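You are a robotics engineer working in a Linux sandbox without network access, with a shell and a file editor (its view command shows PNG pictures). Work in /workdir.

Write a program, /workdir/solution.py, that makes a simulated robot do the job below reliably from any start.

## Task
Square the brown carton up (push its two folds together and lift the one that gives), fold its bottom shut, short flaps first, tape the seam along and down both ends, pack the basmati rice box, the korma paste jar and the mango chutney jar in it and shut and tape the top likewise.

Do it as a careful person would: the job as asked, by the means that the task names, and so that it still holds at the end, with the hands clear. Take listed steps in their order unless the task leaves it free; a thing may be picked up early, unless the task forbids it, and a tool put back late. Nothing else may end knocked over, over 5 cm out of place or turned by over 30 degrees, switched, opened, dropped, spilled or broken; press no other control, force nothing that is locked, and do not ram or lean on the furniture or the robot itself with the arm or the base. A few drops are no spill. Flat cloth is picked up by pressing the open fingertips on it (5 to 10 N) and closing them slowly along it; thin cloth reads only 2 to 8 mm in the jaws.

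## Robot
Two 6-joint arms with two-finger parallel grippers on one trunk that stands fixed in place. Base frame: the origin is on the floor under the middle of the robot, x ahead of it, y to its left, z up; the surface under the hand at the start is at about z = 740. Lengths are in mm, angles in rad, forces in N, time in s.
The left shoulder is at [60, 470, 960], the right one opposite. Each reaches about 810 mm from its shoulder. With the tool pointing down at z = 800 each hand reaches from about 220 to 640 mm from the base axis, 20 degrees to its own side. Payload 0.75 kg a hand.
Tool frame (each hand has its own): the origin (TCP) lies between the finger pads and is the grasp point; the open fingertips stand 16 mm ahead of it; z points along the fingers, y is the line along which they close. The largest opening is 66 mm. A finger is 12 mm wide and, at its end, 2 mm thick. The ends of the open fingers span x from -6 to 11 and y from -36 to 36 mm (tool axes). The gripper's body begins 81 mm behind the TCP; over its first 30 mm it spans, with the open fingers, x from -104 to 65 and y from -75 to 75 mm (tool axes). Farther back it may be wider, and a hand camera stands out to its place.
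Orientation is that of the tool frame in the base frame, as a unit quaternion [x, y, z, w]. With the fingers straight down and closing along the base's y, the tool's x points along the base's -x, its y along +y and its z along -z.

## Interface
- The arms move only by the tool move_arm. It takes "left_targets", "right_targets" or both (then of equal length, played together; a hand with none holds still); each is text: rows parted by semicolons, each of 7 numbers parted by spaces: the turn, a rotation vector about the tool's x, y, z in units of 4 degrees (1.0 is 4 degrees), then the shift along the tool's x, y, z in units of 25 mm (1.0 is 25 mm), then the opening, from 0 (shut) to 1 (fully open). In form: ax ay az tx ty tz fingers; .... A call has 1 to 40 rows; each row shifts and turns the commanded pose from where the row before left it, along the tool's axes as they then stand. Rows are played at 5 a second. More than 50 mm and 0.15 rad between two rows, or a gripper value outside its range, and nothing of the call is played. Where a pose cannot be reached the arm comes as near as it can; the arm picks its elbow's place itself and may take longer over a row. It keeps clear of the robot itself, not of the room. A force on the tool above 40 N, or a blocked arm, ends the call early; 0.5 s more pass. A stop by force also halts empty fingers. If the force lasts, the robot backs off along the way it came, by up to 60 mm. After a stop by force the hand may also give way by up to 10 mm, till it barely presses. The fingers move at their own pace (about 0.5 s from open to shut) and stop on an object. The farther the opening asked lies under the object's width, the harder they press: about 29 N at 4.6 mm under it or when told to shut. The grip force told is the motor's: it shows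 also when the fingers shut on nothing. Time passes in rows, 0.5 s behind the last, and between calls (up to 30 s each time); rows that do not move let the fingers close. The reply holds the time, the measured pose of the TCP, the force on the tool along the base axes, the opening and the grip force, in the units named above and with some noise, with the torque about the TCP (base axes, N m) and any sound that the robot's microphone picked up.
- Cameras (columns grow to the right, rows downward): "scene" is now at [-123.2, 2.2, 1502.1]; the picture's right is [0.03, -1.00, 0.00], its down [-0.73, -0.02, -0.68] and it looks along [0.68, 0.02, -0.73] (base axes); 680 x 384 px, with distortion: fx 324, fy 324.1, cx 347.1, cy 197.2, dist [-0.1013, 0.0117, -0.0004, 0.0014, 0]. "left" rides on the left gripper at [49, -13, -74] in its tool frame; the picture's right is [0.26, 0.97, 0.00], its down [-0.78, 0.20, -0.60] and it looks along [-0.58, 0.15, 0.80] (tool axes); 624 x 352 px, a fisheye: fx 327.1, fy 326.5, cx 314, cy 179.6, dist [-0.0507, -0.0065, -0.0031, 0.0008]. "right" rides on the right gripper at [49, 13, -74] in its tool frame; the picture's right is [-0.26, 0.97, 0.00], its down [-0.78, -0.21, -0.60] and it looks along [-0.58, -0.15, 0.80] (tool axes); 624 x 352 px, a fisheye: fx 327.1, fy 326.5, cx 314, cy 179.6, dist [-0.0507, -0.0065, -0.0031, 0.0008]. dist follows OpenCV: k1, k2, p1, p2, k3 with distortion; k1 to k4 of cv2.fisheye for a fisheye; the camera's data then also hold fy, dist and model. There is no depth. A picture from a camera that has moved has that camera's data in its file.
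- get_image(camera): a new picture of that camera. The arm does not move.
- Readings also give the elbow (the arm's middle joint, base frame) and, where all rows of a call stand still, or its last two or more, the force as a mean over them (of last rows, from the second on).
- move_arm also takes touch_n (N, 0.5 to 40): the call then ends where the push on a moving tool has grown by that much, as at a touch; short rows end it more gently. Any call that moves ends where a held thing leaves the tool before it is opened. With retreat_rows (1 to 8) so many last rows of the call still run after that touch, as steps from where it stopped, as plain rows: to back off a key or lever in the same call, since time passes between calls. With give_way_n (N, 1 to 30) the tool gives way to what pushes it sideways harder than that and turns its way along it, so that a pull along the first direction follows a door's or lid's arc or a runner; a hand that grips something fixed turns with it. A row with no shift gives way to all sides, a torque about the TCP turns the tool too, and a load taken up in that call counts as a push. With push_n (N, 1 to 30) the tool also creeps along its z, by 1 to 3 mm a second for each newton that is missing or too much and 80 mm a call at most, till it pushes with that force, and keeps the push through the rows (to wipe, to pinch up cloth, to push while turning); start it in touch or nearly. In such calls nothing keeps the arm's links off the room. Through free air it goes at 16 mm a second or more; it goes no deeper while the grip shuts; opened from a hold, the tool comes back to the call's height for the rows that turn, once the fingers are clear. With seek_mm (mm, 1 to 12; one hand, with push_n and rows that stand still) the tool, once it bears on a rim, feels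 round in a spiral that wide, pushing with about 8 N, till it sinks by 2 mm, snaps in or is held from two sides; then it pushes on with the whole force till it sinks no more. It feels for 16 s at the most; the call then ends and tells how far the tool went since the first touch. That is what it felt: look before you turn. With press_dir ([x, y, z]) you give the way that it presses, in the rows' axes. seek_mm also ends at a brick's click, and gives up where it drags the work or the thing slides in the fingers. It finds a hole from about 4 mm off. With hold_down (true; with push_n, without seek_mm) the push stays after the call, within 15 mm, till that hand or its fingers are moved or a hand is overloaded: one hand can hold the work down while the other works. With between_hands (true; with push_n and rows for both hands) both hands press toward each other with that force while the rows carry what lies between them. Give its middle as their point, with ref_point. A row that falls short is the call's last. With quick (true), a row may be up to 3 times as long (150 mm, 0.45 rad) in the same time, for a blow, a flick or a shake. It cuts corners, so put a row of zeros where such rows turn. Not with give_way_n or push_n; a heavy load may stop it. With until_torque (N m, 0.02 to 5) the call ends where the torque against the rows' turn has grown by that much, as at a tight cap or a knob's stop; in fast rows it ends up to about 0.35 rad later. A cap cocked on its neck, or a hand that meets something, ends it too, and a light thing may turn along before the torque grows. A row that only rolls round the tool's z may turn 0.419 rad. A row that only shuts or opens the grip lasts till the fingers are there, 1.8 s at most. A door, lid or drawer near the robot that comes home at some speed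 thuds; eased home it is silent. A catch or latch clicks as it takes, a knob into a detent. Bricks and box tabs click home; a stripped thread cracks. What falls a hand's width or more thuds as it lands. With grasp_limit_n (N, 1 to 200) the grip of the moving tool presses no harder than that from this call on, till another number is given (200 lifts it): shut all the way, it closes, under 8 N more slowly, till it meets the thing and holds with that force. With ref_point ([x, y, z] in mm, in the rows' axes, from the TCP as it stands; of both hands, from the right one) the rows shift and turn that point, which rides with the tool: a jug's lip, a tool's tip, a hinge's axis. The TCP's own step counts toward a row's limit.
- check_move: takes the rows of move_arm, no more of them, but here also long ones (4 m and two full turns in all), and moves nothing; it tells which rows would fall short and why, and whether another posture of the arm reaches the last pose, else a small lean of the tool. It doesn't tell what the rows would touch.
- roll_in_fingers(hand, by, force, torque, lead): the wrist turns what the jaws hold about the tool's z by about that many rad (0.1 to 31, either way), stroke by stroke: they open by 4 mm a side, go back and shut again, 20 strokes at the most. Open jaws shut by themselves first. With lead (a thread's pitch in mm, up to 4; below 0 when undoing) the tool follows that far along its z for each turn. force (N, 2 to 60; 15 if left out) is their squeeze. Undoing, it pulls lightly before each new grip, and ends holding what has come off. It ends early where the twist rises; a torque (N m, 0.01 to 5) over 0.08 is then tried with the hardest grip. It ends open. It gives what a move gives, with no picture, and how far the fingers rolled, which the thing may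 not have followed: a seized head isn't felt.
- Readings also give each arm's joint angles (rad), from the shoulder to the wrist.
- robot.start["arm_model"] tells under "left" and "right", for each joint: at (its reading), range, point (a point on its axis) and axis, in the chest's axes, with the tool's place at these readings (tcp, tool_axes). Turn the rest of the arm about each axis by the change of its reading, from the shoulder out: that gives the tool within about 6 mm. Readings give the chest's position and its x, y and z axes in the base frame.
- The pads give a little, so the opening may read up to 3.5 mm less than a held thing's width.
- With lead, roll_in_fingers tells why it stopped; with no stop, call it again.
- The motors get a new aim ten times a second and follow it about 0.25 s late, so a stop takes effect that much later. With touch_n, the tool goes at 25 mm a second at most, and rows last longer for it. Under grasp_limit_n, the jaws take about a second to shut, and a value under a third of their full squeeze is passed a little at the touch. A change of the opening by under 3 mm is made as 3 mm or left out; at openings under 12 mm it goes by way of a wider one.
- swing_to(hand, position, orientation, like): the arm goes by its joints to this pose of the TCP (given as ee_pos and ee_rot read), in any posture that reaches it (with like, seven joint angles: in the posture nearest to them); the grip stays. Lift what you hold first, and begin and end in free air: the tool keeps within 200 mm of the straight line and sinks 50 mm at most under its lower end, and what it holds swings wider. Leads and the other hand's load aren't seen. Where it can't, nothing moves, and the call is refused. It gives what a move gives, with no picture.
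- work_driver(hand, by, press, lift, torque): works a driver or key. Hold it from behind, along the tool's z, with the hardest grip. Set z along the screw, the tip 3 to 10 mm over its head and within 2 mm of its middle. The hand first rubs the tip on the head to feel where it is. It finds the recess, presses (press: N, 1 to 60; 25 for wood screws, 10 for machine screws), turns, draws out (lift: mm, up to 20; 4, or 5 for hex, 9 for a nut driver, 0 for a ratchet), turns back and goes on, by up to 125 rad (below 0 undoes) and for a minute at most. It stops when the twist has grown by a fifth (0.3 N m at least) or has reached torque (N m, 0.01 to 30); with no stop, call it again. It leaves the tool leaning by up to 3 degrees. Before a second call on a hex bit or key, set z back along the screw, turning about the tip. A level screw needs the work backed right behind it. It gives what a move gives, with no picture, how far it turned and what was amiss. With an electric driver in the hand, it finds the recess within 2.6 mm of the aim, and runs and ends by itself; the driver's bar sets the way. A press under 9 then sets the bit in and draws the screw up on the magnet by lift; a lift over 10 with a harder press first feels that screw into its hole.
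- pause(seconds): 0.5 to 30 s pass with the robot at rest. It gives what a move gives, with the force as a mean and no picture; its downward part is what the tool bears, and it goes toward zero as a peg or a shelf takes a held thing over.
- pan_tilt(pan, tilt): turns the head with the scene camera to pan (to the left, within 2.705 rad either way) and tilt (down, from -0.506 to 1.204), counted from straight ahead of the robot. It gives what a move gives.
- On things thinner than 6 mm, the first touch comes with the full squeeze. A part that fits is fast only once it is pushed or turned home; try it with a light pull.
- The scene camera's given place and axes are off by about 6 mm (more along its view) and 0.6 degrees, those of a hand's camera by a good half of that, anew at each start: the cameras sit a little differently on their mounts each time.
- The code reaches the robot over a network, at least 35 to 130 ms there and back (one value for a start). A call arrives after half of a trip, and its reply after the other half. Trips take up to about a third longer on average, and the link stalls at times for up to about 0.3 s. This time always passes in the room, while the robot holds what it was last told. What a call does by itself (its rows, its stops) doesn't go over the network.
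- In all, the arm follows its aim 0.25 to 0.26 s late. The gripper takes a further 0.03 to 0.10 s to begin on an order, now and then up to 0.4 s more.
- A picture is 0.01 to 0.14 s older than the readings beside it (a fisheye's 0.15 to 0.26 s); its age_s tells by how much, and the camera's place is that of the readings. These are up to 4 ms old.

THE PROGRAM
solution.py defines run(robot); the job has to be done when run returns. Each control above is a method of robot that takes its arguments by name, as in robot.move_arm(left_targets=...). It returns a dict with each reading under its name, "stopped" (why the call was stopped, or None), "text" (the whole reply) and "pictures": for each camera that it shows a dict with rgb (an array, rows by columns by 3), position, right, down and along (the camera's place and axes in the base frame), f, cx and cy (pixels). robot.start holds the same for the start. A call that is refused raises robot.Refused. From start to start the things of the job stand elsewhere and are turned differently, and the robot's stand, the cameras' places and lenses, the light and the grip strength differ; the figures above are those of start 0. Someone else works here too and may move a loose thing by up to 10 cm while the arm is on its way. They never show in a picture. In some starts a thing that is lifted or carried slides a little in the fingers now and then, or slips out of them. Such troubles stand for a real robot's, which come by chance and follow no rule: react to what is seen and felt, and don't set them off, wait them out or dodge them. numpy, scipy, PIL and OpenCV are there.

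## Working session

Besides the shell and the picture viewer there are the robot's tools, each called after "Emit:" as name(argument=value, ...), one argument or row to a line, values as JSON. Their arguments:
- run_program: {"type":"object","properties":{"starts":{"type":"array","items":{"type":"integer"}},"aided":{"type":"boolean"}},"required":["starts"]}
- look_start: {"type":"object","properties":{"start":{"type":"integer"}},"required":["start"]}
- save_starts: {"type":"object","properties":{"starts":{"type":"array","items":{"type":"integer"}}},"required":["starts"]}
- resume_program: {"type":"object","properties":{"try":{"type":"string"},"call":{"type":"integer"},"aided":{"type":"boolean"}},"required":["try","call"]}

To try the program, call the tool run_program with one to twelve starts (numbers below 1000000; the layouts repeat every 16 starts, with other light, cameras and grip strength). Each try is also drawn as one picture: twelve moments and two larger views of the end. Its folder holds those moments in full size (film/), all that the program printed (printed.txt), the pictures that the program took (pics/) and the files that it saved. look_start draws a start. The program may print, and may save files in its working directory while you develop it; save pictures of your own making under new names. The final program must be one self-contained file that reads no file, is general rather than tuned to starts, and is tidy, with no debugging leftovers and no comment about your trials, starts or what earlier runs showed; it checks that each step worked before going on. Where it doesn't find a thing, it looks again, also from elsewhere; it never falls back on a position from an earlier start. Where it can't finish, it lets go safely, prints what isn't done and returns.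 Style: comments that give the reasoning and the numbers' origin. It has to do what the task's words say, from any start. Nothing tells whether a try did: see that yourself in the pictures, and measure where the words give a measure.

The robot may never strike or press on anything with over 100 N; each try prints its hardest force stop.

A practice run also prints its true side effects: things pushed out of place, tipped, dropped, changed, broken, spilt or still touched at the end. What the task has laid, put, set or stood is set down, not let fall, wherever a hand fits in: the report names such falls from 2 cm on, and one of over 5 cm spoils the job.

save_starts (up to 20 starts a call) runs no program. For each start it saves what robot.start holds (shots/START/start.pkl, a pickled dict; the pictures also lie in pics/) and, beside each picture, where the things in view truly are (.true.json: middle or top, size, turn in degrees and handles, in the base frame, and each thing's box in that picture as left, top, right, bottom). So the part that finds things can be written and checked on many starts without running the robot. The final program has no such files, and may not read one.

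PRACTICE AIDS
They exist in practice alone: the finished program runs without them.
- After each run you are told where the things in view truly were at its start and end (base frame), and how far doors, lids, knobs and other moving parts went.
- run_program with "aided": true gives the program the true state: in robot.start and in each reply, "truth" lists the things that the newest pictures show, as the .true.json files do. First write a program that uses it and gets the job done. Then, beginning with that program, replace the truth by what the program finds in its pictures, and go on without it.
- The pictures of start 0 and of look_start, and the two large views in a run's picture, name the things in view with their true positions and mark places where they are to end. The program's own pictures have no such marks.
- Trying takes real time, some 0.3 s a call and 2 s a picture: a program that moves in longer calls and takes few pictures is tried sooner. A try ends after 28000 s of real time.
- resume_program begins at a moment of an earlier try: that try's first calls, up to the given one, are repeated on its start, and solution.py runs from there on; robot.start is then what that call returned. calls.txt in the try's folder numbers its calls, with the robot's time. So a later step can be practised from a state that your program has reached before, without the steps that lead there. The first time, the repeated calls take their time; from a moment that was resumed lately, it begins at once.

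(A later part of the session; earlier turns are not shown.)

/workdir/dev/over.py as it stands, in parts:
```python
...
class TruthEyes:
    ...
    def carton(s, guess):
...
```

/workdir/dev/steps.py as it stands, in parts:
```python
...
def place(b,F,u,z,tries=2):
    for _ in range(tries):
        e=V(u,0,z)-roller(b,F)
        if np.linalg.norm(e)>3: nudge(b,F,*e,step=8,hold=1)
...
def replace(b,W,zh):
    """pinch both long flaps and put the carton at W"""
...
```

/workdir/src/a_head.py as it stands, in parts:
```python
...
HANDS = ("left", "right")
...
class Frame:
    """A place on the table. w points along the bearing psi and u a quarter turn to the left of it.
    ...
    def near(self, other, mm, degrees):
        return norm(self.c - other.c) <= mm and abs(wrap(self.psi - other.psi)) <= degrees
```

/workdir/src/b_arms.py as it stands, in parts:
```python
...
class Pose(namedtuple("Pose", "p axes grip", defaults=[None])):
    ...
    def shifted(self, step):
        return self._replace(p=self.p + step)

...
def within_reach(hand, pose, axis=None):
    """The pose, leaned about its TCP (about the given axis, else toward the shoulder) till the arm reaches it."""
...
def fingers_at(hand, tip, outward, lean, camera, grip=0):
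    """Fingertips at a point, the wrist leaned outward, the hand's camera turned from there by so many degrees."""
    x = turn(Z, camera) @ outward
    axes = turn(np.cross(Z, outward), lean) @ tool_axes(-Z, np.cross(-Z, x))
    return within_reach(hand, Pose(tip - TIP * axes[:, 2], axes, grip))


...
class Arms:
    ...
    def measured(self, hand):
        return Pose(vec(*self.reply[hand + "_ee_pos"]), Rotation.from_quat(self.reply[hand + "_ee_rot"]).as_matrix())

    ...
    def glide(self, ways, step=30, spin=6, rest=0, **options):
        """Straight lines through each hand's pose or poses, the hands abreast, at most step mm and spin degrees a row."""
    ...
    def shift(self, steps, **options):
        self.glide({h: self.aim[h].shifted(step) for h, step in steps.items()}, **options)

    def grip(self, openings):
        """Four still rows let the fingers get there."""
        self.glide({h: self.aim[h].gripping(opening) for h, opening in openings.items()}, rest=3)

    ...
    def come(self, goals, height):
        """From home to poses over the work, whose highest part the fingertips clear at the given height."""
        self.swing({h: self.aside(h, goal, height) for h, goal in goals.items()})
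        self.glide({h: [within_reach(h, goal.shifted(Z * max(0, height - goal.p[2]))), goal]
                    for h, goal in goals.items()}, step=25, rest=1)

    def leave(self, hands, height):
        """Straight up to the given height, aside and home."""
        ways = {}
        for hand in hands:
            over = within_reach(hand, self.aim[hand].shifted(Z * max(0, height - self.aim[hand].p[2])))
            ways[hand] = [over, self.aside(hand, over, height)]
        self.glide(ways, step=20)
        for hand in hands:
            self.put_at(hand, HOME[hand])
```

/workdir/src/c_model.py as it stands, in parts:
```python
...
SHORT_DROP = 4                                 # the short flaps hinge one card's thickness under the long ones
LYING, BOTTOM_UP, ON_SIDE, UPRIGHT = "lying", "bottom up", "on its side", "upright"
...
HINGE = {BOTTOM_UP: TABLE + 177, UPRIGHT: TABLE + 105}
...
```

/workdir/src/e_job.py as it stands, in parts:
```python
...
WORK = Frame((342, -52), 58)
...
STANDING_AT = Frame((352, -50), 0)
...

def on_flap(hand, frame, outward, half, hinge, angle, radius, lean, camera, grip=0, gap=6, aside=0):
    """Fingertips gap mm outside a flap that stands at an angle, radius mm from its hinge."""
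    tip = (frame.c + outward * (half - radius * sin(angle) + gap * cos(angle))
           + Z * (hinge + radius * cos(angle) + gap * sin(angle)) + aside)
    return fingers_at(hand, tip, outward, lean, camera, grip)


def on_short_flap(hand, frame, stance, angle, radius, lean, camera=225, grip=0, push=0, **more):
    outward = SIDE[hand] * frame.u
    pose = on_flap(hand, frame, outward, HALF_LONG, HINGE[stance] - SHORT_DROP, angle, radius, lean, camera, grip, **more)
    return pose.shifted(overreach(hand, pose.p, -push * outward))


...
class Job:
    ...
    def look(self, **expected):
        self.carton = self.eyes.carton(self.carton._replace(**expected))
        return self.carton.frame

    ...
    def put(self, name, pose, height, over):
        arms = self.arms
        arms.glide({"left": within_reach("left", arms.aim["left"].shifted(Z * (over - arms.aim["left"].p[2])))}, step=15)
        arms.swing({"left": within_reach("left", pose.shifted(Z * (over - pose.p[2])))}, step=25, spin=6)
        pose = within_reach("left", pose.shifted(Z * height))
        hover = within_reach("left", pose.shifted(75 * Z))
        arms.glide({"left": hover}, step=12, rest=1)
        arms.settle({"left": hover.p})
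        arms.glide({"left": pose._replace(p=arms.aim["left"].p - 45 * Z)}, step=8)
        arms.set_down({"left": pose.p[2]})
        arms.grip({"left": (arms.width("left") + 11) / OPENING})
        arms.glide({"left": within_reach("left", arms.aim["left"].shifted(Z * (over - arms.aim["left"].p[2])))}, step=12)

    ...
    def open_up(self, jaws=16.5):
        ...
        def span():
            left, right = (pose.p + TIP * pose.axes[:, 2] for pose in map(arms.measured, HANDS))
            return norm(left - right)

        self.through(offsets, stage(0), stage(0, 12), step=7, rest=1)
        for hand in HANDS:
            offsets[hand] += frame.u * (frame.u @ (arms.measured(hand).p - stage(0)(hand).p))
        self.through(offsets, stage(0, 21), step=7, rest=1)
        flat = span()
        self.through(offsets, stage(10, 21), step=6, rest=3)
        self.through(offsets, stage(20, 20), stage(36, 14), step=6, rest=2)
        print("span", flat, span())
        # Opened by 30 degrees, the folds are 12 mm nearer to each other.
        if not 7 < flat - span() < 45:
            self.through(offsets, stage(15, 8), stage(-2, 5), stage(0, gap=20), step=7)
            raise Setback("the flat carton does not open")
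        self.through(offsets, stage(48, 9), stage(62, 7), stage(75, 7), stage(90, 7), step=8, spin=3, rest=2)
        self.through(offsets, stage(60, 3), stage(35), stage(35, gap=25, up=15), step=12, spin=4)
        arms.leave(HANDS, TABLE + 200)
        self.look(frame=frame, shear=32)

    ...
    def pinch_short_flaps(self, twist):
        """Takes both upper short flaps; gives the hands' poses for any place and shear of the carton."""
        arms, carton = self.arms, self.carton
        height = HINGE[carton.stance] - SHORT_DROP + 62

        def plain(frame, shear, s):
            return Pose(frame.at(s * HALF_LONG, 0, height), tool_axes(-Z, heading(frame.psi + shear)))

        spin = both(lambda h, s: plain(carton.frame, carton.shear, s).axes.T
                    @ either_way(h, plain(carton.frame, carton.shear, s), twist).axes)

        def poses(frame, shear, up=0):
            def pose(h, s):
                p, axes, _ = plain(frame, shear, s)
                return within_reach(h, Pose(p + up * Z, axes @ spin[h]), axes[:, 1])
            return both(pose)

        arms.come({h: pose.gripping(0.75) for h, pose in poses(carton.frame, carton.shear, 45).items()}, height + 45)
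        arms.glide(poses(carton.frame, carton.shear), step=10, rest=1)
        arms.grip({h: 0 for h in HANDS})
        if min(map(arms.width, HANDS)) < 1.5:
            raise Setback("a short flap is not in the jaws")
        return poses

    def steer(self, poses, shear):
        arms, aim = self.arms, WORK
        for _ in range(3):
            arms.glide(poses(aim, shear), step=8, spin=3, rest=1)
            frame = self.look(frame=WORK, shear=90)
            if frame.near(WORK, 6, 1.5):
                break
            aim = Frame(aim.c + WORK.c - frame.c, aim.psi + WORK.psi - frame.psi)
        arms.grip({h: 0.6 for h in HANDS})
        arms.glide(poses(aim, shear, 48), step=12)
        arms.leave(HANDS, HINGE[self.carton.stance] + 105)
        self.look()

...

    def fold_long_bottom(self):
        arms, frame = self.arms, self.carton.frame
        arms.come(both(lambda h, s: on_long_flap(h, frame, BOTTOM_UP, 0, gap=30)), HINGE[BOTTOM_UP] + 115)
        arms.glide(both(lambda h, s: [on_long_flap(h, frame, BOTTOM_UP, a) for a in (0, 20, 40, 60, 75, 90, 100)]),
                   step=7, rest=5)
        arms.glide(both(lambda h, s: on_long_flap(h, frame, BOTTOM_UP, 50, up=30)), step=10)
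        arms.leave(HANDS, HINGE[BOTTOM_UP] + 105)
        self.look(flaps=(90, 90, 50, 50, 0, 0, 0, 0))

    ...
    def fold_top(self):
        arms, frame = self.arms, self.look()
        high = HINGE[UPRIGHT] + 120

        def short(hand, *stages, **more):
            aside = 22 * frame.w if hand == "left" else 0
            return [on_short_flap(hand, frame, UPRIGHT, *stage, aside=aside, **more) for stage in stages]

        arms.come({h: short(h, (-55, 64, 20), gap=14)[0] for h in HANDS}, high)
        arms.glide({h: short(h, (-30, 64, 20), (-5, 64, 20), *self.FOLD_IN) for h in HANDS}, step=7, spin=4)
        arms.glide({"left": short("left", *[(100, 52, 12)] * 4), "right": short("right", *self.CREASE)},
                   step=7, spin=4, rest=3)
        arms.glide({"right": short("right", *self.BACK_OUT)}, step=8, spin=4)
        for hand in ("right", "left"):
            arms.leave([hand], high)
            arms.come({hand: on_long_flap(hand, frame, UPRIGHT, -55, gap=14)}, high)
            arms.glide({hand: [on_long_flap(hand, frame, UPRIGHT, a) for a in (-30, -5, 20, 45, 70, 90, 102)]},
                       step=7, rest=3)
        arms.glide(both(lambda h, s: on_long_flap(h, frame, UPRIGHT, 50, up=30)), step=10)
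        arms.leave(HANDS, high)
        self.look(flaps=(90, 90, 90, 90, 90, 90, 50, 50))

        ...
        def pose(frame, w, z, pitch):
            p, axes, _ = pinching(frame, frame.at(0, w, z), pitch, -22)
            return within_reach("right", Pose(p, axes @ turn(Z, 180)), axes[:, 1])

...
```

Emit:
resume_program(
  try="094_start2",
  call=147,
  aided=true,
)

```text
start 2: the program ran to its end; ended at 344 s after 41 calls; force stops 0; side effects: kit carton left bottom is still touched; kit carton right bottom is still touched; picture: runs/097_start2/film.png
truly, at the start (base frame, mm): brown carton middle [401.0, -248.0, 742.0], turned -102.0 degrees; basmati rice box middle [400.0, 42.0, 773.0], turned 103.0 degrees; brown carton inside top [357.0, -239.0, 818.0], turned -102.0 degrees; korma paste jar middle [312.0, 194.0, 773.0], turned 125.0 degrees; mango chutney jar middle [545.0, 93.0, 773.0], turned -130.0 degrees; lid middle [312.0, 194.0, 802.0], turned 125.0 degrees; brown carton left bottom flap middle [325.0, -196.0, 748.0], turned to 0.0 degrees (shut 90.0, open 0.0); brown carton front bottom flap middle [314.0, -229.0, 742.0], turned to 0.0 degrees (shut 90.0, open 0.0); brown carton left wall middle [408.0, -214.0, 748.0], turned to 2.0 degrees (shut 90.0, open 0.0); gold star middle [395.0, 245.0, 777.0], turned -90.0 degrees; brown carton back bottom flap middle [282.0, -376.0, 751.0], turned to 0.0 degrees (shut 90.0, open 0.0); lid middle [545.0, 93.0, 802.0], turned -130.0 degrees; brown carton left top flap middle [491.0, -232.0, 748.0], turned to 0.0 degrees (shut 90.0, open 0.0); brown carton front top flap middle [487.0, -267.0, 742.0], turned to 0.0 degrees (shut 90.0, open 0.0); brown carton back wall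 middle [369.0, -395.0, 751.0], turned to 178.0 degrees (shut 90.0, open 0.0); wooden bead middle [330.0, 306.0, 752.0], turned 90.0 degrees
truly, at the end (base frame, mm): brown carton middle [288.0, -134.0, 867.0], turned -34.0 degrees; basmati rice box middle [510.0, 183.0, 773.0], turned -178.0 degrees; brown carton inside top [331.0, -71.0, 911.0], turned -34.0 degrees; korma paste jar middle [302.0, 217.0, 773.0], turned 122.0 degrees; mango chutney jar middle [261.0, 296.0, 773.0], turned -139.0 degrees; brown carton right bottom flap middle [424.0, -133.0, 951.0], turned to -2.8 degrees (shut 90.0, open 0.0); brown carton left bottom flap middle [238.0, -8.0, 952.0], turned to 3.0 degrees (shut 90.0, open 0.0); brown carton left wall middle [237.0, -7.0, 867.0], turned to 91.2 degrees (shut 90.0, open 0.0); brown carton right wall middle [422.0, -132.0, 867.0], turned to 91.2 degrees (shut 90.0, open 0.0); brown carton back bottom flap middle [374.0, -1.0, 955.0], turned to -7.3 degrees (shut 90.0, open 0.0); brown carton front bottom flap middle [288.0, -135.0, 955.0], turned to -0.0 degrees (shut 90.0, open 0.0); brown carton back wall middle [371.0, -5.0, 867.0], turned to 88.8 degrees (shut 90.0, open 0.0); brown carton left top flap middle [236.0, -7.0, 782.0], turned to -1.2 degrees (shut 90.0, open 0.0); brown carton back top flap middle [371.0, -6.0, 778.0], turned to 1.2 degrees (shut 90.0, open 0.0); brown carton front top flap middle [288.0, -134.0, 778.0], turned to 1.1 degrees (shut 90.0, open 0.0); lid middle [302.0, 217.0, 802.0], turned 122.0 degrees
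truly, parts that move: brown carton left bottom flap turns from 90 (shut) to 0 (open) degrees: 0 at the start, -0.3 to 5.9 on the way, 3 at the end; brown carton front bottom flap turns from 90 (shut) to 0 (open) degrees: 0 at the start, 0 to 0 on the way, -0 at the end; brown carton left wall turns from 90 (shut) to 0 (open) degrees: 2 at the start, 2 to 135 on the way, 91.2 at the end; brown carton back bottom flap turns from 90 (shut) to 0 (open) degrees: 0 at the start, -7.3 to 0 on the way, -7.3 at the end; brown carton left top flap turns from 90 (shut) to 0 (open) degrees: 0 at the start, -1.4 to 0 on the way, -1.2 at the end; brown carton front top flap turns from 90 (shut) to 0 (open) degrees: 0 at the start, -1.4 to 1.1 on the way, 1.1 at the end; brown carton back wall turns from 90 (shut) to 0 (open) degrees: 178 at the start, 45 to 178 on the way, 88.8 at the end; brown carton right bottom flap turns from 90 (shut) to 0 (open) degrees: -1.1 at the start, -3.5 to 0.3 on the way, -2.8 at the end
```

```bash
cd /workdir && ./rr 200 | sed 's/ e\[[^]]*\] F\[[^]]*\]//g'
```

```text
#### 097_start2
== 6 fold_short_bottom @147 t=239 real 0
   [148] bottom up [337.9 -54. ] psi 60.2 sh 90 flaps [ 2 -1  0 -6 -1 -2 -1  1] tilt 0 z 866 
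  [149] l [ 201  108 1012] w49.3 | r [ 353 -188 1013] w49.3 | (338,-54) 60 t0 bbf=-6 lw=90
  [150] l [ 244    2 1015] w49.3 | r [ 435 -109 1012] w49.3 | (338,-54) 60 t0 bbf=-6 lw=90
  [151] l [244   2 964] w49.3 | r [ 435 -110  957] w49.3 | (338,-54) 60 t0 bbf=-6 lw=90
  [152] l [243   1 962] w2.2 | r [ 437 -112  957] w2.5 | (338,-56) 60 t0 bbf=-6 lbf=3 lw=90 rbf=-3
most 90
  [153] l [245   5 961] w2.2 | r [ 437 -113  957] w2.5 | (339,-53) 59 t0 bbf=-6 lbf=3 lw=89 rbf=-3
  [154] l [245   5 961] w2.2 | r [ 437 -113  957] w2.5 | (339,-54) 59 t0 bbf=-6 lbf=3 lw=90 rbf=-3
  [155] l [248   6 961] w20.2 | r [ 435 -112  957] w20.5 | (339,-54) 59 t0 bbf=-6 lw=89
  [156] l [227  21 959] w20.2 | r [415 -98 956] w20.5 | (326,-45) 60 t0 bbf=-6 lw=82
  [157] l [268  -6 967] w20.5 | r [ 454 -124  968] w20.5 | (352,-64) 60 t0 bbf=-6 lw=81
  [158] l [249   7 956] w20.5 | r [ 436 -112  956] w20.5 | (346,-59) 61 t0 bbf=-6 lw=81
  [160] l [249   7 956] w39.2 | r [ 435 -111  956] w39.2 | (346,-59) 61 t0 bbf=-6 lw=81
  [161] l [246   7 956] w2.2 | r [ 437 -112  956] w2.5 | (338,-55) 61 t0 bbf=-6 lbf=3 lw=86 rbf=-3
most 148
  [162] l [274  40 958] w2.5 | r [ 403 -156  959] w2.9 | (338,-61) 34 t2 bbf=-6 lbf=4 lw=135 rbf=-4
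  [163] l [248   8 966] w2.2 | r [ 437 -115  967] w2.5 | (339,-57) 60 t1 bbf=-6 lbf=3 lw=90 rbf=-3
  [164] l [248   8 966] w20.2 | r [ 436 -113  968] w20.5 | (342,-63) 62 t0 bbf=-6 lw=87
  [165] l [226  22 957] w20.2 | r [415 -98 958] w20.5 | (322,-50) 63 t0 bbf=-6 lw=85
  [166] l [268  -6 966] w20.5 | r [ 454 -124  967] w20.5 | (349,-68) 63 t0 bbf=-6 lw=82
  [167] l [250   7 955] w20.2 | r [ 437 -111  956] w20.5 | (344,-65) 63 t0 bbf=-6 lw=82
  [169] l [250   7 955] w39.2 | r [ 436 -111  955] w39.6 | (344,-65) 63 t0 bbf=-6 lw=82
  [170] l [248   7 955] w2.2 | r [ 437 -111  955] w2.5 | (337,-58) 64 t0 bbf=-6 lbf=3 lw=83 rbf=-3
most 160
  [171] l [276  42 957] w3.6 | r [ 401 -168  960] w4.0 | (338,-70) 34 t2 bbf=-6 lbf=6 lw=135 rbf=-3
  [172] l [248   8 968] w2.2 | r [ 437 -115  967] w2.5 | (337,-61) 64 t1 bbf=-6 lbf=2 lw=86 rbf=-2
  [173] l [248   7 968] w20.2 | r [ 435 -113  967] w20.5 | (329,-61) 62 t0 bbf=-6 lw=86
  [174] l [228  21 957] w20.2 | r [415 -99 957] w20.5 | (320,-56) 62 t0 bbf=-6 lw=86
  [175] l [269  -7 966] w20.5 | r [ 456 -125  967] w20.5 | (346,-76) 61 t0 bbf=-6 lw=83
  [176] l [249   7 956] w20.2 | r [ 436 -112  956] w20.5 | (338,-72) 62 t0 bbf=-6 lw=83
  [178] l [249   7 956] w39.2 | r [ 436 -111  956] w39.2 | (338,-72) 62 t0 bbf=-6 lw=83
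  [179] l [247   6 956] w2.2 | r [ 437 -112  956] w2.5 | (331,-68) 62 t0 bbf=-6 lbf=3 lw=85 rbf=-3
most 168
  [180] l [280  41 958] w5.0 | r [ 391 -168  962] w5.8 | (332,-80) 30 t2 bbf=-6 lbf=6 lw=135 rbf=-3
  [181] l [248   7 970] w2.2 | r [ 437 -115  968] w2.5 | (331,-70) 61 t1 bbf=-7 lbf=2 lw=89 rbf=-2
  [182] l [247   7 970] w20.2 | r [ 435 -113  968] w20.5 | (327,-63) 56 t0 bbf=-7 lw=88
  [183] l [229  20 960] w20.2 | r [414 -98 958] w20.5 | (317,-57) 57 t0 bbf=-7 lw=88
  [184] l [269  -5 966] w20.5 | r [ 454 -125  968] w20.5 | (344,-76) 55 t0 bbf=-7 lw=87
  [185] l [249   6 956] w20.2 | r [ 435 -113  956] w20.5 | (336,-72) 56 t0 bbf=-7 lw=86
  [187] l [249   6 956] w39.2 | r [ 434 -113  956] w39.2 | (336,-72) 56 t0 bbf=-7 lw=86
  [188] l [246   5 956] w2.2 | r [ 436 -115  956] w2.5 | (330,-70) 56 t0 bbf=-7 lbf=3 lw=91 rbf=-3
== done @ 188 real 205
```

```bash
cd /workdir && python3 - <<'EOF'
s=open('src/e_job.py').read()
a=s.index("    def steer(self, poses, shear):"); b=s.index("    def fold_long_bottom(self):")
s=s[:a]+'''    def steer(self, poses):
        """Brings the pinched carton square to its place. The pads give in twist, so the eyes have the last word."""
        aim, across = WORK, WORK.psi + 90
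        for _ in range(4):
            self.arms.glide(poses(aim, across - aim.psi), step=8, spin=3, rest=1)
            frame = self.look(frame=WORK, shear=90)
            if frame.near(WORK, 7, 2) and abs(self.carton.shear - 90.5) < 2.5:
                break
            aim = Frame(aim.c + WORK.c - frame.c, aim.psi + WORK.psi - frame.psi)
            across += WORK.psi + 90.5 - frame.psi - self.carton.shear

    def square(self):
        """Card springs back, so the corners are bent as far past square as they go."""
        poses = self.pinch_short_flaps(60)
        halfway = Frame((STANDING_AT.c + WORK.c) / 2, WORK.psi / 2)
        ways = [poses(STANDING_AT, 90), poses(STANDING_AT, 135), poses(halfway, 135 - halfway.psi)]
        self.arms.glide({h: [way[h] for way in ways[:2]] for h in HANDS}, step=12, spin=4, rest=2)
        self.arms.glide(ways[2], step=12, spin=4)
        self.steer(poses)

    def straighten(self):
        self.steer(self.pinch_short_flaps(30))
        self.arms.grip({h: 0.6 for h in HANDS})
        self.arms.leave(HANDS, HINGE[UPRIGHT] + 115)
        self.look()

    # --- flaps ---------------------------------------------------------------------------------

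    # A fingertip's way round a short flap: the flap's angle, the radius, the hand's lean, the push in N.
    FOLD_IN = ((20, 64, 20, 2), (40, 62, 20, 3), (55, 60, 20, 3))
    FOLD_DOWN = ((75, 59, 20, 1), (95, 58, 20))
    CREASE = ((120, 55, 14), (145, 50, 6), (165, 46, 0, -1), (190, 46, 0, -2))
    BACK_OUT = ((150, 46, 4), (115, 50, 12), (65, 52, 15))

    def fold_short_bottom(self):
        """The squared carton still springs back by 10 degrees, and then its short flaps jam on the long ones.

        So the left hand presses it on the table till the right flap is far enough in to keep it square.
        """
        arms, frame = self.arms, self.carton.frame

        def way(hand, *stages, **more):
            return [on_short_flap(hand, frame, BOTTOM_UP, *stage, **more) for stage in stages]

        pinch = arms.aim["left"]
        arms.shift({"left": Z * (arms.measured("left").p[2] - 10 - pinch.p[2])}, step=6, rest=1)
        for hand in ("right", "left"):
            outside = way(hand, (0, 64, 20), gap=24)[0]
            arms.grip({hand: 0.5})
            arms.glide({hand: [arms.aim[hand].shifted(65 * Z), outside.shifted(50 * Z), outside]}, step=14, rest=1)
            arms.glide({hand: way(hand, *self.FOLD_IN)}, step=7, rest=1)
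        arms.glide({h: way(h, *self.FOLD_DOWN) for h in HANDS}, step=7, rest=1)
        arms.glide({h: way(h, *self.CREASE) for h in HANDS}, step=7, spin=4, rest=3)
        arms.glide({h: way(h, *self.BACK_OUT) for h in HANDS}, step=8, spin=4)
        arms.leave(HANDS, HINGE[BOTTOM_UP] + 115)
        self.look(flaps=(85, 85, 0, 0, 0, 0, 0, 0))

'''+s[b:]
s=s.replace("def on_short_flap(hand, frame, stance, angle, radius, lean, camera=225, grip=0, push=0, **more):","def on_short_flap(hand, frame, stance, angle, radius, lean, push=0, **more):").replace("angle, radius, lean, camera, grip, **more)\n    return pose.shifted","angle, radius, lean, -135, **more)\n    return pose.shifted")
s=s.replace("lean, camera, grip=0, gap=6, aside=0):","lean, camera, gap=6, aside=0):").replace("return fingers_at(hand, tip, outward, lean, camera, grip)","return fingers_at(hand, tip, outward, lean, camera)")
s=s.replace("(-5, 64, 20), *self.FOLD_IN) for h in HANDS}","(-5, 64, 20), *self.FOLD_IN, *self.FOLD_DOWN) for h in HANDS}")
s=s.replace("height = HINGE[carton.stance] - SHORT_DROP + 62\n","height = HINGE[carton.stance] - SHORT_DROP + 68\n")
open('src/e_job.py','w').write(s)
EOF
./bld last=8 from=093_start2@131 loud=5:1,6:1,7:1,8:1
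```

```text
(no output)
```

Emit:
resume_program(
  try="093_start2",
  call=131,
  aided=true,
)

```text
start 2: the program ran to its end; ended at 232 s after 13 calls; force stops 0; side effects: kit carton left bottom is still touched; picture: runs/098_start2/film.png
truly, at the start (base frame, mm): brown carton middle [401.0, -248.0, 742.0], turned -102.0 degrees; basmati rice box middle [400.0, 42.0, 773.0], turned 103.0 degrees; brown carton inside top [357.0, -239.0, 818.0], turned -102.0 degrees; korma paste jar middle [312.0, 194.0, 773.0], turned 125.0 degrees; mango chutney jar middle [545.0, 93.0, 773.0], turned -130.0 degrees; lid middle [312.0, 194.0, 802.0], turned 125.0 degrees; brown carton left bottom flap middle [325.0, -196.0, 748.0], turned to 0.0 degrees (shut 90.0, open 0.0); brown carton front bottom flap middle [314.0, -229.0, 742.0], turned to 0.0 degrees (shut 90.0, open 0.0); brown carton left wall middle [408.0, -214.0, 748.0], turned to 2.0 degrees (shut 90.0, open 0.0); gold star middle [395.0, 245.0, 777.0], turned -90.0 degrees; brown carton back bottom flap middle [282.0, -376.0, 751.0], turned to 0.0 degrees (shut 90.0, open 0.0); lid middle [545.0, 93.0, 802.0], turned -130.0 degrees; brown carton left top flap middle [491.0, -232.0, 748.0], turned to 0.0 degrees (shut 90.0, open 0.0); brown carton front top flap middle [487.0, -267.0, 742.0], turned to 0.0 degrees (shut 90.0, open 0.0); brown carton back wall middle [369.0, -395.0, 751.0], turned to 178.0 degrees (shut 90.0, open 0.0); wooden bead middle [330.0, 306.0, 752.0], turned 90.0 degrees
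truly, at the end (base frame, mm): brown carton middle [300.0, -121.0, 866.0], turned -32.0 degrees; basmati rice box middle [510.0, 183.0, 773.0], turned -178.0 degrees; brown carton inside top [341.0, -56.0, 911.0], turned -32.0 degrees; korma paste jar middle [302.0, 217.0, 773.0], turned 122.0 degrees; mango chutney jar middle [261.0, 296.0, 773.0], turned -139.0 degrees; brown carton right bottom flap middle [435.0, -115.0, 951.0], turned to -1.2 degrees (shut 90.0, open 0.0); brown carton left bottom flap middle [247.0, 4.0, 951.0], turned to 1.9 degrees (shut 90.0, open 0.0); brown carton right wall middle [435.0, -115.0, 866.0], turned to 90.8 degrees (shut 90.0, open 0.0); brown carton left wall middle [245.0, 4.0, 866.0], turned to 90.8 degrees (shut 90.0, open 0.0); brown carton front bottom flap middle [300.0, -121.0, 955.0], turned to 0.0 degrees (shut 90.0, open 0.0); brown carton back bottom flap middle [382.0, 14.0, 955.0], turned to -6.2 degrees (shut 90.0, open 0.0); brown carton back wall middle [380.0, 10.0, 866.0], turned to 89.2 degrees (shut 90.0, open 0.0); brown carton right top flap middle [436.0, -115.0, 782.0], turned to -1.5 degrees (shut 90.0, open 0.0); brown carton left top flap middle [245.0, 5.0, 782.0], turned to -1.4 degrees (shut 90.0, open 0.0); brown carton back top flap middle [380.0, 11.0, 778.0], turned to -1.0 degrees (shut 90.0, open 0.0); brown carton front top flap middle [300.0, -121.0, 778.0], turned to 0.0 degrees (shut 90.0, open 0.0)
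truly, parts that move: brown carton left bottom flap turns from 90 (shut) to 0 (open) degrees: 0 at the start, 0 to 2.6 on the way, 1.9 at the end; brown carton front bottom flap turns from 90 (shut) to 0 (open) degrees: 0 at the start, 0 to 0.2 on the way, 0 at the end; brown carton left wall turns from 90 (shut) to 0 (open) degrees: 2 at the start, 2 to 134.4 on the way, 90.8 at the end; brown carton back bottom flap turns from 90 (shut) to 0 (open) degrees: 0 at the start, -6.2 to 0 on the way, -6.2 at the end; brown carton left top flap turns from 90 (shut) to 0 (open) degrees: 0 at the start, -1.4 to 0 on the way, -1.4 at the end; brown carton front top flap turns from 90 (shut) to 0 (open) degrees: 0 at the start, -3 to 6.6 on the way, 0 at the end; brown carton back wall turns from 90 (shut) to 0 (open) degrees: 178 at the start, 45.6 to 178 on the way, 89.2 at the end; brown carton right bottom flap turns from 90 (shut) to 0 (open) degrees: 0 at the start, -4.8 to 1 on the way, -1.2 at the end
```

```bash
cd /workdir && ./rr 190
```

```text
#### 098_start2
== 5 square @131 t=209 real 1
  [132] l [ 281  180 1023] e[-2  4 -3] F[-5  7 -2] w49.0 | r [ 284 -221 1021] e[ 2 -6 -5] F[-5 -6 -2] w49.3 | (356,-19) -0 t0 bbf=-6 lw=32
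  [133] l [ 351   91 1018] e[ 1  3 -8] F[-9 11 -5] w49.0 | r [ 353 -136 1021] e[-1 -4 -5] F[-8 -9 -4] w49.3 | (356,-19) -0 t0 bbf=-6 lw=32
  [134] l [350  91 977] e[ 1  3 -4] F[ 1 -1  4] w49.0 | r [ 355 -133  979] e[ 1 -1 -2] F[2 1 4] w49.3 | (353,-19) -0 t2 bbf=-6 lw=32
  [135] l [351  90 977] e[ 2  2 -4] F[ 1 -1  5] w2.5 | r [ 354 -132  978] e[ 0  0 -3] F[ 0 -1  4] w2.5 | (351,-21) -1 t0 bbf=-6 lw=29
  [136] l [345  56 977] e[-7 -4 -4] F[-5  6  1] w2.5 | r [ 350 -156  978] e[-2  4 -3] F[6 7 9] w2.5 | (347,-44) -3 t0 bbf=-6 ftf=-3 lbf=2 lw=134 rbf=-5
  [137] l [306  50 977] e[12  5 -4] F[  8 -10   9] w2.2 | r [ 396 -148  978] e[-4 -1 -3] F[-9 -8  1] w2.5 | (352,-43) 20 t0 bbf=-6 btf=-2 ftf=7 lbf=2 lw=116 rbf=-4
  [138] l [250   8 977] e[ 1  2 -4] F[-5 12 -1] w2.2 | r [ 438 -116  978] e[ 2 -6 -3] F[-10 -12   3] w2.5 | (344,-50) 52 t0 bbf=-6 btf=2 ftf=-2 lbf=2 lw=96 rbf=-3
   [139] bottom up [344.2 -49.5] psi 51.7 sh 96 flaps [ 2 -3  0 -6 -1 -2 -2  2] tilt 0 z 866 
  [140] l [241  -4 977] e[ 0  3 -4] F[-5 15  0] w2.2 | r [ 441 -109  978] e[ 2 -7 -3] F[-11 -11   2] w2.5 | (342,-52) 58 t0 bbf=-6 btf=2 ftf=-3 lbf=2 lw=91 rbf=-3
   [141] bottom up [341.8 -52.3] psi 57.6 sh 91 flaps [ 2 -3  0 -6 -1 -2 -3  2] tilt 0 z 866 
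== 6 fold_short_bottom @141 t=229 real 46
  [142] l [242  -6 976] e[ 1  1 10] F[ 1 -3 22] w2.5 | (342,-52) 58 t0 bbf=-6 ftf=-2 lbf=3 lw=91 rbf=-3
  [143] r [ 438 -106  974] e[ 0 -4 -7] F[-7 -7  0] w33.5 | (340,-55) 58 t0 bbf=-6 lbf=2 lw=91
    arms.glide({hand: [arms.aim[hand].shifted(65 * Z), outside.shifted(50 * Z), outside]}, step=14, rest=1)
<run_path>.Setback: the right arm cannot follow its way to [ 460. -127.  992.]
```

```bash
cd /workdir && python3 - <<'EOF'
s=open('src/b_arms.py').read()
s=s.replace('''    def grip(self, openings):''','''    def raised(self, hand, height):
        """The hand's aim, straight up to at least this height, leaned if the arm needs that."""
        return within_reach(hand, self.aim[hand].shifted(Z * max(0, height - self.aim[hand].p[2])))

    def grip(self, openings):''')
s=s.replace("over = within_reach(hand, self.aim[hand].shifted(Z * max(0, height - self.aim[hand].p[2])))","over = self.raised(hand, height)")
open('src/b_arms.py','w').write(s)
s=open('src/e_job.py').read()
s=s.replace("[arms.aim[hand].shifted(65 * Z), outside.shifted(50 * Z), outside]","[arms.raised(hand, HINGE[BOTTOM_UP] + 115),\n                               within_reach(hand, outside.shifted(40 * Z)), outside]")
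s=s.replace('within_reach("left", arms.aim["left"].shifted(Z * (over - arms.aim["left"].p[2])))','arms.raised("left", over)')
s=s.replace('''        print("span", flat, span())\n''','''        print("span", flat, span())\n''')
open('src/e_job.py','w').write(s)
EOF
./bld last=8 from=098_start2@141 loud=5:1,6:1,7:1,8:1; python3 work/dry2.py 2 10 | grep -v 'star\|span'
```

```text
2 open_up the flat carton does not open ['651, in open_up']
2 fold_short_bottom the left arm cannot follow its way to [224.  22. 992.] ['750, in fold_short_bottom', '273, in glide', '242, in play']
2 k[276. 188.]0 r[516. 180.]0 m[260. 276.]0
10 open_up the flat carton does not open ['651, in open_up']
10 fold_short_bottom the left arm cannot follow its way to [224.  22. 992.] ['750, in fold_short_bottom', '273, in glide', '242, in play']
10 k[364. 228.]0
```

```bash
cd /workdir && python3 - <<'EOF'
s=open('src/e_job.py').read()
a=s.index("            arms.glide({hand: [arms.raised(hand, HINGE[BOTTOM_UP] + 115),"); b=s.index("            arms.glide({hand: way(hand, *self.FOLD_IN)}")
s=s[:a]+"""            arms.glide({hand: arms.raised(hand, high)}, step=14)
            arms.come({hand: way(hand, (0, 64, 20), gap=24)[0]}, high)
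"""+s[b:]
s=s.replace("""            outside = way(hand, (0, 64, 20), gap=24)[0]\n""","")
s=s.replace("""        arms, frame = self.arms, self.carton.frame

        def way(hand, *stages, **more):""","""        arms, frame, high = self.arms, self.carton.frame, HINGE[BOTTOM_UP] + 120

        def way(hand, *stages, **more):""")
s=s.replace("""        arms.leave(HANDS, HINGE[BOTTOM_UP] + 115)
        self.look(flaps=(85, 85""","""        arms.leave(HANDS, high)
        self.look(flaps=(85, 85""")
open('src/e_job.py','w').write(s)
EOF
./bld last=8 from=098_start2@141 loud=5:1,6:1,7:1,8:1; python3 work/dry2.py 2 | grep -v 'star\|span'
```

```text
2 open_up the flat carton does not open ['651, in open_up']
2 k[276. 188.]0 r[516. 180.]0 m[260. 276.]0
```

Emit:
resume_program(
  try="098_start2",
  call=141,
  aided=true,
)

```text
start 2: the program ran to its end; ended at 433 s after 94 calls; force stops 0; side effects: none; picture: runs/099_start2/film.png
truly, at the start (base frame, mm): brown carton middle [401.0, -248.0, 742.0], turned -102.0 degrees; basmati rice box middle [400.0, 42.0, 773.0], turned 103.0 degrees; brown carton inside top [357.0, -239.0, 818.0], turned -102.0 degrees; korma paste jar middle [312.0, 194.0, 773.0], turned 125.0 degrees; mango chutney jar middle [545.0, 93.0, 773.0], turned -130.0 degrees; lid middle [312.0, 194.0, 802.0], turned 125.0 degrees; brown carton left bottom flap middle [325.0, -196.0, 748.0], turned to 0.0 degrees (shut 90.0, open 0.0); brown carton front bottom flap middle [314.0, -229.0, 742.0], turned to 0.0 degrees (shut 90.0, open 0.0); brown carton left wall middle [408.0, -214.0, 748.0], turned to 2.0 degrees (shut 90.0, open 0.0); gold star middle [395.0, 245.0, 777.0], turned -90.0 degrees; brown carton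 back bottom flap middle [282.0, -376.0, 751.0], turned to 0.0 degrees (shut 90.0, open 0.0); lid middle [545.0, 93.0, 802.0], turned -130.0 degrees; brown carton left top flap middle [491.0, -232.0, 748.0], turned to 0.0 degrees (shut 90.0, open 0.0); brown carton front top flap middle [487.0, -267.0, 742.0], turned to 0.0 degrees (shut 90.0, open 0.0); brown carton back wall middle [369.0, -395.0, 751.0], turned to 178.0 degrees (shut 90.0, open 0.0); wooden bead middle [330.0, 306.0, 752.0], turned 90.0 degrees
truly, at the end (base frame, mm): brown carton middle [285.0, -125.0, 866.0], turned -23.0 degrees; basmati rice box middle [510.0, 183.0, 773.0], turned -178.0 degrees; brown carton inside top [316.0, -55.0, 911.0], turned -23.0 degrees; korma paste jar middle [302.0, 217.0, 773.0], turned 122.0 degrees; mango chutney jar middle [261.0, 296.0, 773.0], turned -139.0 degrees; lid middle [261.0, 296.0, 802.0], turned -139.0 degrees; wooden bead middle [330.0, 430.0, 752.0], turned 90.0 degrees; wooden bead middle [330.0, 368.0, 752.0], turned 90.0 degrees; wooden bead middle [392.0, 399.0, 752.0], turned 90.0 degrees; red candle middle [482.0, 408.0, 773.0], turned 90.0 degrees; wooden bead middle [392.0, 337.0, 752.0], turned 90.0 degrees; wooden bead middle [330.0, 306.0, 752.0], turned 90.0 degrees; red tree stand middle [435.0, 610.0, 855.0], turned -90.0 degrees; white candle middle [482.0, 363.0, 773.0], turned 90.0 degrees; lid middle [302.0, 217.0, 802.0], turned 122.0 degrees; red candle middle [527.0, 408.0, 773.0], turned 90.0 degrees
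truly, parts that move: brown carton left bottom flap turns from 90 (shut) to 0 (open) degrees: 0 at the start, 0 to 152 on the way, 89.9 at the end; brown carton front bottom flap turns from 90 (shut) to 0 (open) degrees: 0 at the start, -1.7 to 90.3 on the way, 90.2 at the end; brown carton left wall turns from 90 (shut) to 0 (open) degrees: 2 at the start, 2 to 134.4 on the way, 89.5 at the end; brown carton back bottom flap turns from 90 (shut) to 0 (open) degrees: 0 at the start, -7.5 to 90.3 on the way, 90 at the end; brown carton left top flap turns from 90 (shut) to 0 (open) degrees: 0 at the start, -1.4 to 0 on the way, -1.2 at the end; brown carton front top flap turns from 90 (shut) to 0 (open) degrees: 0 at the start, -3.7 to 6.7 on the way, 1.8 at the end; brown carton back wall turns from 90 (shut) to 0 (open) degrees: 178 at the start, 45.6 to 178 on the way, 90.5 at the end; brown carton right bottom flap turns from 90 (shut) to 0 (open) degrees: 0 at the start, -4.8 to 146.2 on the way, 89.9 at the end
```

```bash
cd /workdir && ./rr 190
```

```text
#### 099_start2
== 6 fold_short_bottom @141 t=229 real 50
  [142] l [241  -6 976] e[ 1  1 10] F[ 1 -2 22] w2.5 | (342,-52) 58 t0 bbf=-6 ftf=-2 lbf=3 lw=91 rbf=-3
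  [143] r [ 438 -106  974] e[-1 -3 -7] F[-6 -5  0] w33.5 | (340,-55) 58 t0 bbf=-6 lbf=2 lw=91
  [144] r [ 438 -102 1021] e[ -1   0 -16] F[-3 -4 -4] w33.5 | (340,-55) 58 t0 bbf=-6 lbf=2 lw=91
  [145] r [ 377 -197 1024] e[  1   1 -13] F[11  7  2] w0.0 | (340,-55) 58 t0 bbf=-6 lbf=2 lw=91
  [146] r [ 461 -129  987] e[ 1 -2 -5] F[-13 -10  -4] w0.0 | (340,-55) 58 t0 bbf=-6 lbf=2 lw=91
  [147] r [408 -96 952] e[ 15 -14 -15] F[19  9  3] w0.0 | (339,-56) 58 t0 bbf=-6 btf=-2 lbf=2 lw=90 rbf=54
  [148] l [234  -8 977] e[-6 -1 10] F[-3  5 -2] w33.5 | (323,-47) 59 t0 bbf=-6 lbf=4 lw=87 rbf=50
  [149] l [ 238   -7 1028] e[-3  0 -9] F[-5 15 -6] w33.5 | (320,-46) 59 t0 bbf=-6 lw=86 rbf=48
  [150] l [ 186  124 1028] e[ 0 -1 -9] F[ 2 -9  3] w0.0 | (320,-46) 59 t0 bbf=-6 lw=86 rbf=48
  [151] l [ 228   20 1004] e[ 4 -2 12] F[ 2 -6 18] w0.0 | (320,-46) 59 t0 bbf=-6 lbf=6 lw=86 rbf=48
  [152] l [281 -14 962] e[-8 -1 -5] F[-6  9  2] w0.0 | (321,-45) 59 t0 bbf=-6 fbf=-2 lbf=65 lw=86 rbf=48
  [153] l [291 -22 929] e[-3 -1  0] F[-1 -1  7] w0.0 | r [388 -83 925] e[-2  0 -4] F[5 4 7] w0.0 | (324,-50) 60 t0 bbf=-6 lbf=92 lw=87 rbf=88
  [154] l [272  13 874] e[29  6 -9] F[ 20 -25  -1] w0.0 | r [404 -81 888] e[-38  37   6] F[-18   0  12] w0.0 | (332,-40) 58 t0 bbf=-8 btf=7 ftf=-4 lbf=152 lw=91 rbf=146
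  [155] l [284 -12 932] e[  1   3 -23] F[ 3 -6 -5] w0.0 | r [397 -90 938] e[ -4  -1 -18] F[-3 -1 -4] w0.0 | (328,-52) 59 t0 bbf=-8 lw=88 rbf=83
  [156] l [ 239   82 1024] e[  2  -3 -13] F[  4 -10   3] w0.0 | r [ 328 -169 1025] e[  0   3 -12] F[9 8 3] w0.0 | (328,-52) 59 t0 bbf=-8 lbf=85 lw=88 rbf=83
  [157] l [ 302  470 1056] e[ 65 385  19] F[8 0 2] w0.0 | 
  [158] r [ 301 -469 1057] e[ -26 -297   20] F[7 0 4] w0.0 | 
   [159] bottom up [328.7 -52.4] psi 59.2 sh 88 flaps [85 83 -2 -8 -1 -1  2  1] tilt 0 z 866 
== 7 fold_long_bottom @159 t=275 real 139
  [160] l [ 290  154 1027] e[ 0  4 -5] F[-4  6 -2] w0.0 | r [ 235 -255 1031] e[ 1 -4 -1] F[1 0 4] w0.0 | (328,-52) 59 t0 bbf=-8 lbf=85 lw=88 rbf=83
  [161] l [354  62 989] e[ 0  2 -2] F[ 0 -1  4] w0.0 | r [ 305 -167  989] e[ 1 -2 -2] F[0 0 4] w0.0 | (328,-52) 59 t0 bbf=-8 lbf=85 lw=88 rbf=83
  [162] l [331  -9 936] e[24  8 10] F[ 4  3 14] w0.0 | r [352 -93 925] e[ 2 -5 -1] F[ 0 -3  7] w0.0 | (330,-62) 63 t0 btf=-4 ftf=7 lw=88
  [163] l [317   0 980] e[  0   1 -24] F[ 1 -2 -6] w0.0 | r [ 338 -104  987] e[ -3  -1 -17] F[ 0  0 -5] w0.0 | (317,-61) 67 t0 bbf=48 fbf=47 lbf=87 lw=90 rbf=87
  [164] l [ 266   94 1012] e[  1  -1 -10] F[ 6 -9  2] w0.0 | r [ 275 -190 1014] e[ 1  1 -8] F[7 6 2] w0.0 | (317,-60) 67 t0 bbf=48 fbf=47 lbf=87 lw=90 rbf=87
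  [165] l [ 302  469 1056] e[ 37 373  34] F[8 0 1] w0.0 | 
  [166] r [ 302 -469 1056] e[  29 -278   34] F[6 0 2] w0.0 | 
   [167] bottom up [317.5 -60.7] psi 66.9 sh 90 flaps [87 87 47 48 -1 -1  1 -1] tilt 0 z 866 
== 8 tape @167 t=296 real 171
  [168] l [ 205   79 1011] e[-1  5 -8] F[-1  7 -1] w65.9 | (317,-60) 67 t0 bbf=48 fbf=47 lbf=87 lw=90 rbf=87
  [169] l [ 241  -26 1003] e[-3  3 -5] F[-1  4  1] w65.9 | (317,-61) 67 t0 bbf=48 fbf=47 lbf=87 lw=90 rbf=87
  [170] l [243 -32 937] e[-1 -2 11] F[-1 -3 17] w64.4 | (317,-61) 67 t0 ftf=2 lw=90
  [171] l [242 -33 936] e[-1 -4 11] F[-1 -3 14] w44.6 | (319,-57) 67 t0 btf=2 lw=90
   [172] bottom up [318.6 -57.5] psi 67.1 sh 90 flaps [90 90 90 90 -1 -1  0  2] tilt 0 z 866 
  [174] r [ 395 -498 1015] e[ 95 -28 -45] F[-8  1 -2] w0.0 | 
  [176] r [ 412 -638  959] e[-1  0 -9] F[ 6 -6 -1] w53.3 | (319,-57) 67 t0 lw=90
  [177] r [ 412 -639  828] e[0 0 0] F[ 0 -2  3] w53.3 | (319,-57) 67 t0 lw=90
  [178] r [ 408 -635  765] e[-5  3 -3] F[-4  3  5] w53.3 | (319,-57) 67 t0 lw=90
  [179] r [ 409 -634  764] e[-4  4 -4] F[-4  4  6] w22.0 | (319,-57) 67 t0 lw=90
  [180] r [ 407 -634  947] e[ -6   4 -21] F[  1   0 -12] w21.6 | (319,-57) 67 t0 lw=90
  [181] r [ 556 -204 1091] e[  0  -3 -15] F[-18  -4 -10] w21.6 | (319,-57) 67 t0 lw=90
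  [182] r [ 574 -169 1052] e[  0  -3 -19] F[-18  -6  -9] w21.6 | (319,-57) 67 t0 lw=90
   [183] roller [178.3  41.    8.8] [-165.7   -0.3  908. ]
   [184] roller [178.3  41.    8.8] [-165.7   -0.3  908. ]
  [185] r [ 563 -163  995] e[  3  -4 -34] F[22  6 -4] w21.6 | (319,-57) 67 t0 lw=90
   [186] roller [177.6  37.9  11.4] [-153.2    1.5  853. ]
  [187] r [ 559 -162 1006] e[  2  -2 -37] F[  7   2 -10] w21.6 | (319,-57) 67 t0 lw=90
  [188] r [ 519 -156 1016] e[ 16 -19 -27] F[22  4 -4] w22.0 | (318,-58) 67 t0 lw=90
  [189] r [ 519 -152 1040] e[ 15 -18 -33] F[  8  -1 -10] w22.0 | (318,-58) 67 t0 lw=90
  [190] r [ 520 -149 1079] e[ 16 -16 -24] F[ 4 -2 -7] w22.0 | (318,-58) 67 t0 lw=90
  [191] r [ 480 -126 1106] e[ 13  -9 -21] F[13  4  1] w22.0 | (318,-57) 67 t0 lw=90
  [192] r [ 479 -126 1105] e[ 13  -9 -11] F[14  2  6] w22.0 | (318,-57) 67 t0 lw=90
  [193] r [ 474 -130 1106] e[2 0 9] F[15  4  6] w22.0 | (318,-57) 67 t0 lw=90
  [194] r [ 410 -105 1114] e[-6  3 16] F[ 0  3 -2] w22.0 | (317,-59) 67 t0 lw=90
    >>[195] heard: snap, rip, rip
  [195] r [ 361  -80 1107] e[-4  6  0] F[10  7  4] w21.6 | (317,-58) 67 t0 lw=90
  [196] l [243 -26 952] e[ -1   3 -19] F[-1  2 -5] w43.6 | (318,-56) 67 t0 lw=90
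  [197] l [299  21 957] e[-3  2 -8] F[-6  4  1] w65.5 | (318,-56) 67 t0 lw=90
  [198] l [302  12 937] e[ 0 -7 14] F[ 2 -1 18] w65.5 | (316,-61) 67 t0 ftf=2 lw=90
   [199] bottom up [316.  -60.5] psi 66.7 sh 90 flaps [90 90 90 90 -1 -1  2  2] tilt 0 z 866 
   [200] roller [184.1  44.1   2.8] [ 33.8  -1.2 935. ]
  [201] r [ 331  -66 1107] e[-1  1  8] F[9 8 5] w21.6 | (316,-61) 67 t0 ftf=2 lw=90
  [202] r [ 285  -46 1106] e[-2  1  8] F[5 7 2] w21.6 | (316,-61) 67 t0 ftf=2 lw=90
  [203] r [ 283  -48 1120] e[-2 -2 -3] F[ -1  -1 -10] w21.6 | (316,-61) 67 t0 ftf=2 lw=90
  [204] r [ 164    1 1141] e[-3 -4  5] F[  0 -10  -9] w21.6 | (316,-61) 67 t0 ftf=2 lw=90
  [205] r [  81   38 1092] e[-1 -3  5] F[  5 -12  -6] w21.6 | (316,-61) 67 t0 ftf=2 lw=90
   [206] roller [205.7  44.4 -12. ] [110.3 -19.5 939.7]
  [207] r [  61   68 1063] e[-2 -3  3] F[  6 -12  -5] w21.6 | (316,-61) 67 t0 ftf=2 lw=90
   [208] roller [205.2  42.8 -11.8] [138.1  -0.1 914.2]
  [209] r [  69   62 1052] e[-4 -5 -7] F[-10  16  -4] w21.6 | (316,-60) 67 t0 ftf=2 lw=90
  [210] r [  72   59 1038] e[-5  1  0] F[-10  16  -4] w22.0 | (316,-60) 67 t0 ftf=2 lw=90
  [211] r [  74   57 1026] e[-5  1  4] F[-9 14 -4] w22.0 | (316,-60) 67 t0 ftf=2 lw=90
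  [212] r [  76   56 1017] e[-5  1  6] F[-8  9 -2] w22.3 | (316,-60) 67 t0 ftf=2 lw=90
  [213] r [  80   54 1007] e[-4  1  5] F[-6  5  0] w22.7 | (316,-60) 67 t0 ftf=2 lw=90
  [214] r [  77   61 1005] e[17 -1 -1] F[  4 -11  -5] w22.7 | (316,-60) 67 t0 ftf=2 lw=90
  [215] r [  78   63 1016] e[ 18   0 -15] F[-2  6 -8] w22.3 | (316,-60) 67 t0 ftf=2 lw=90
  [216] r [  77   63 1039] e[ 17   1 -18] F[-1  2 -9] w22.3 | (316,-60) 67 t0 ftf=2 lw=90
    >>[217] heard: snap
  [217] r [  75   65 1063] e[ 15   3 -19] F[-1  3 -9] w22.3 | (316,-60) 67 t0 ftf=2 lw=90
  [218] r [  76   66 1087] e[ 16   4 -20] F[-1  4 -8] w22.3 | (316,-60) 67 t0 ftf=2 lw=90
  [219] r [  74   66 1079] e[ 14   4 -28] F[ 0  0 -2] w22.3 | 
  [220] r [ 249 -177 1192] e[  3   3 -12] F[4 7 1] w22.0 | (316,-60) 67 t0 ftf=2 lw=90
  [221] l [ 252  113 1008] e[  3  -2 -11] F[ 7 -7 -1] w65.5 | (316,-55) 67 t0 lw=90
  [222] l [ 302  468 1056] e[ 52 353  37] F[ 8 -1  2] w65.5 | 
  [223] r [ 427 -584  978] e[-5  0 -7] F[ 0 -1  0] w21.6 | (316,-55) 67 t0 
  [224] r [ 405 -632  956] e[-4  3 -8] F[ 1 -1  1] w21.6 | (316,-55) 67 t0 
  [225] r [ 402 -631  788] e[-7  3 -6] F[-2  1  1] w21.6 | (316,-55) 67 t0 
  [226] r [ 407 -634  788] e[-8  4 -6] F[-6  4  0] w21.6 | (316,-55) 67 t0 
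  [227] r [ 409 -635  775] e[-6  3 -5] F[-4  3  4] w21.6 | (316,-55) 67 t0 
  [228] r [ 409 -635  771] e[-7  3 -4] F[-5  3  4] w21.6 | (316,-55) 67 t0 
  [229] r [ 409 -635  767] e[-6  3 -4] F[-5  3  6] w21.6 | (316,-55) 67 t0 
  [230] r [ 409 -635  764] e[-6  3 -4] F[-5  3  6] w21.6 | (316,-55) 67 t0 
  [231] r [ 412 -636  763] e[-4  2  0] F[-6  4 13] w21.6 | (316,-55) 67 t0 
  [232] r [ 411 -636  760] e[-4  2 -3] F[-4  2  4] w52.6 | (316,-55) 67 t0 
  [233] r [ 410 -635  903] e[ -6   3 -11] F[ 0  1 -5] w52.6 | (316,-55) 67 t0 
  [234] r [ 299 -470 1052] e[-117  168  139] F[ 1  0 -4] w52.6 | 
   [235] bottom up [316.1 -55. ] psi 66.7 sh 90 flaps [90 90 90 90 -1 -1  2  2] tilt 0 z 866 
== done @ 235 real 477
```

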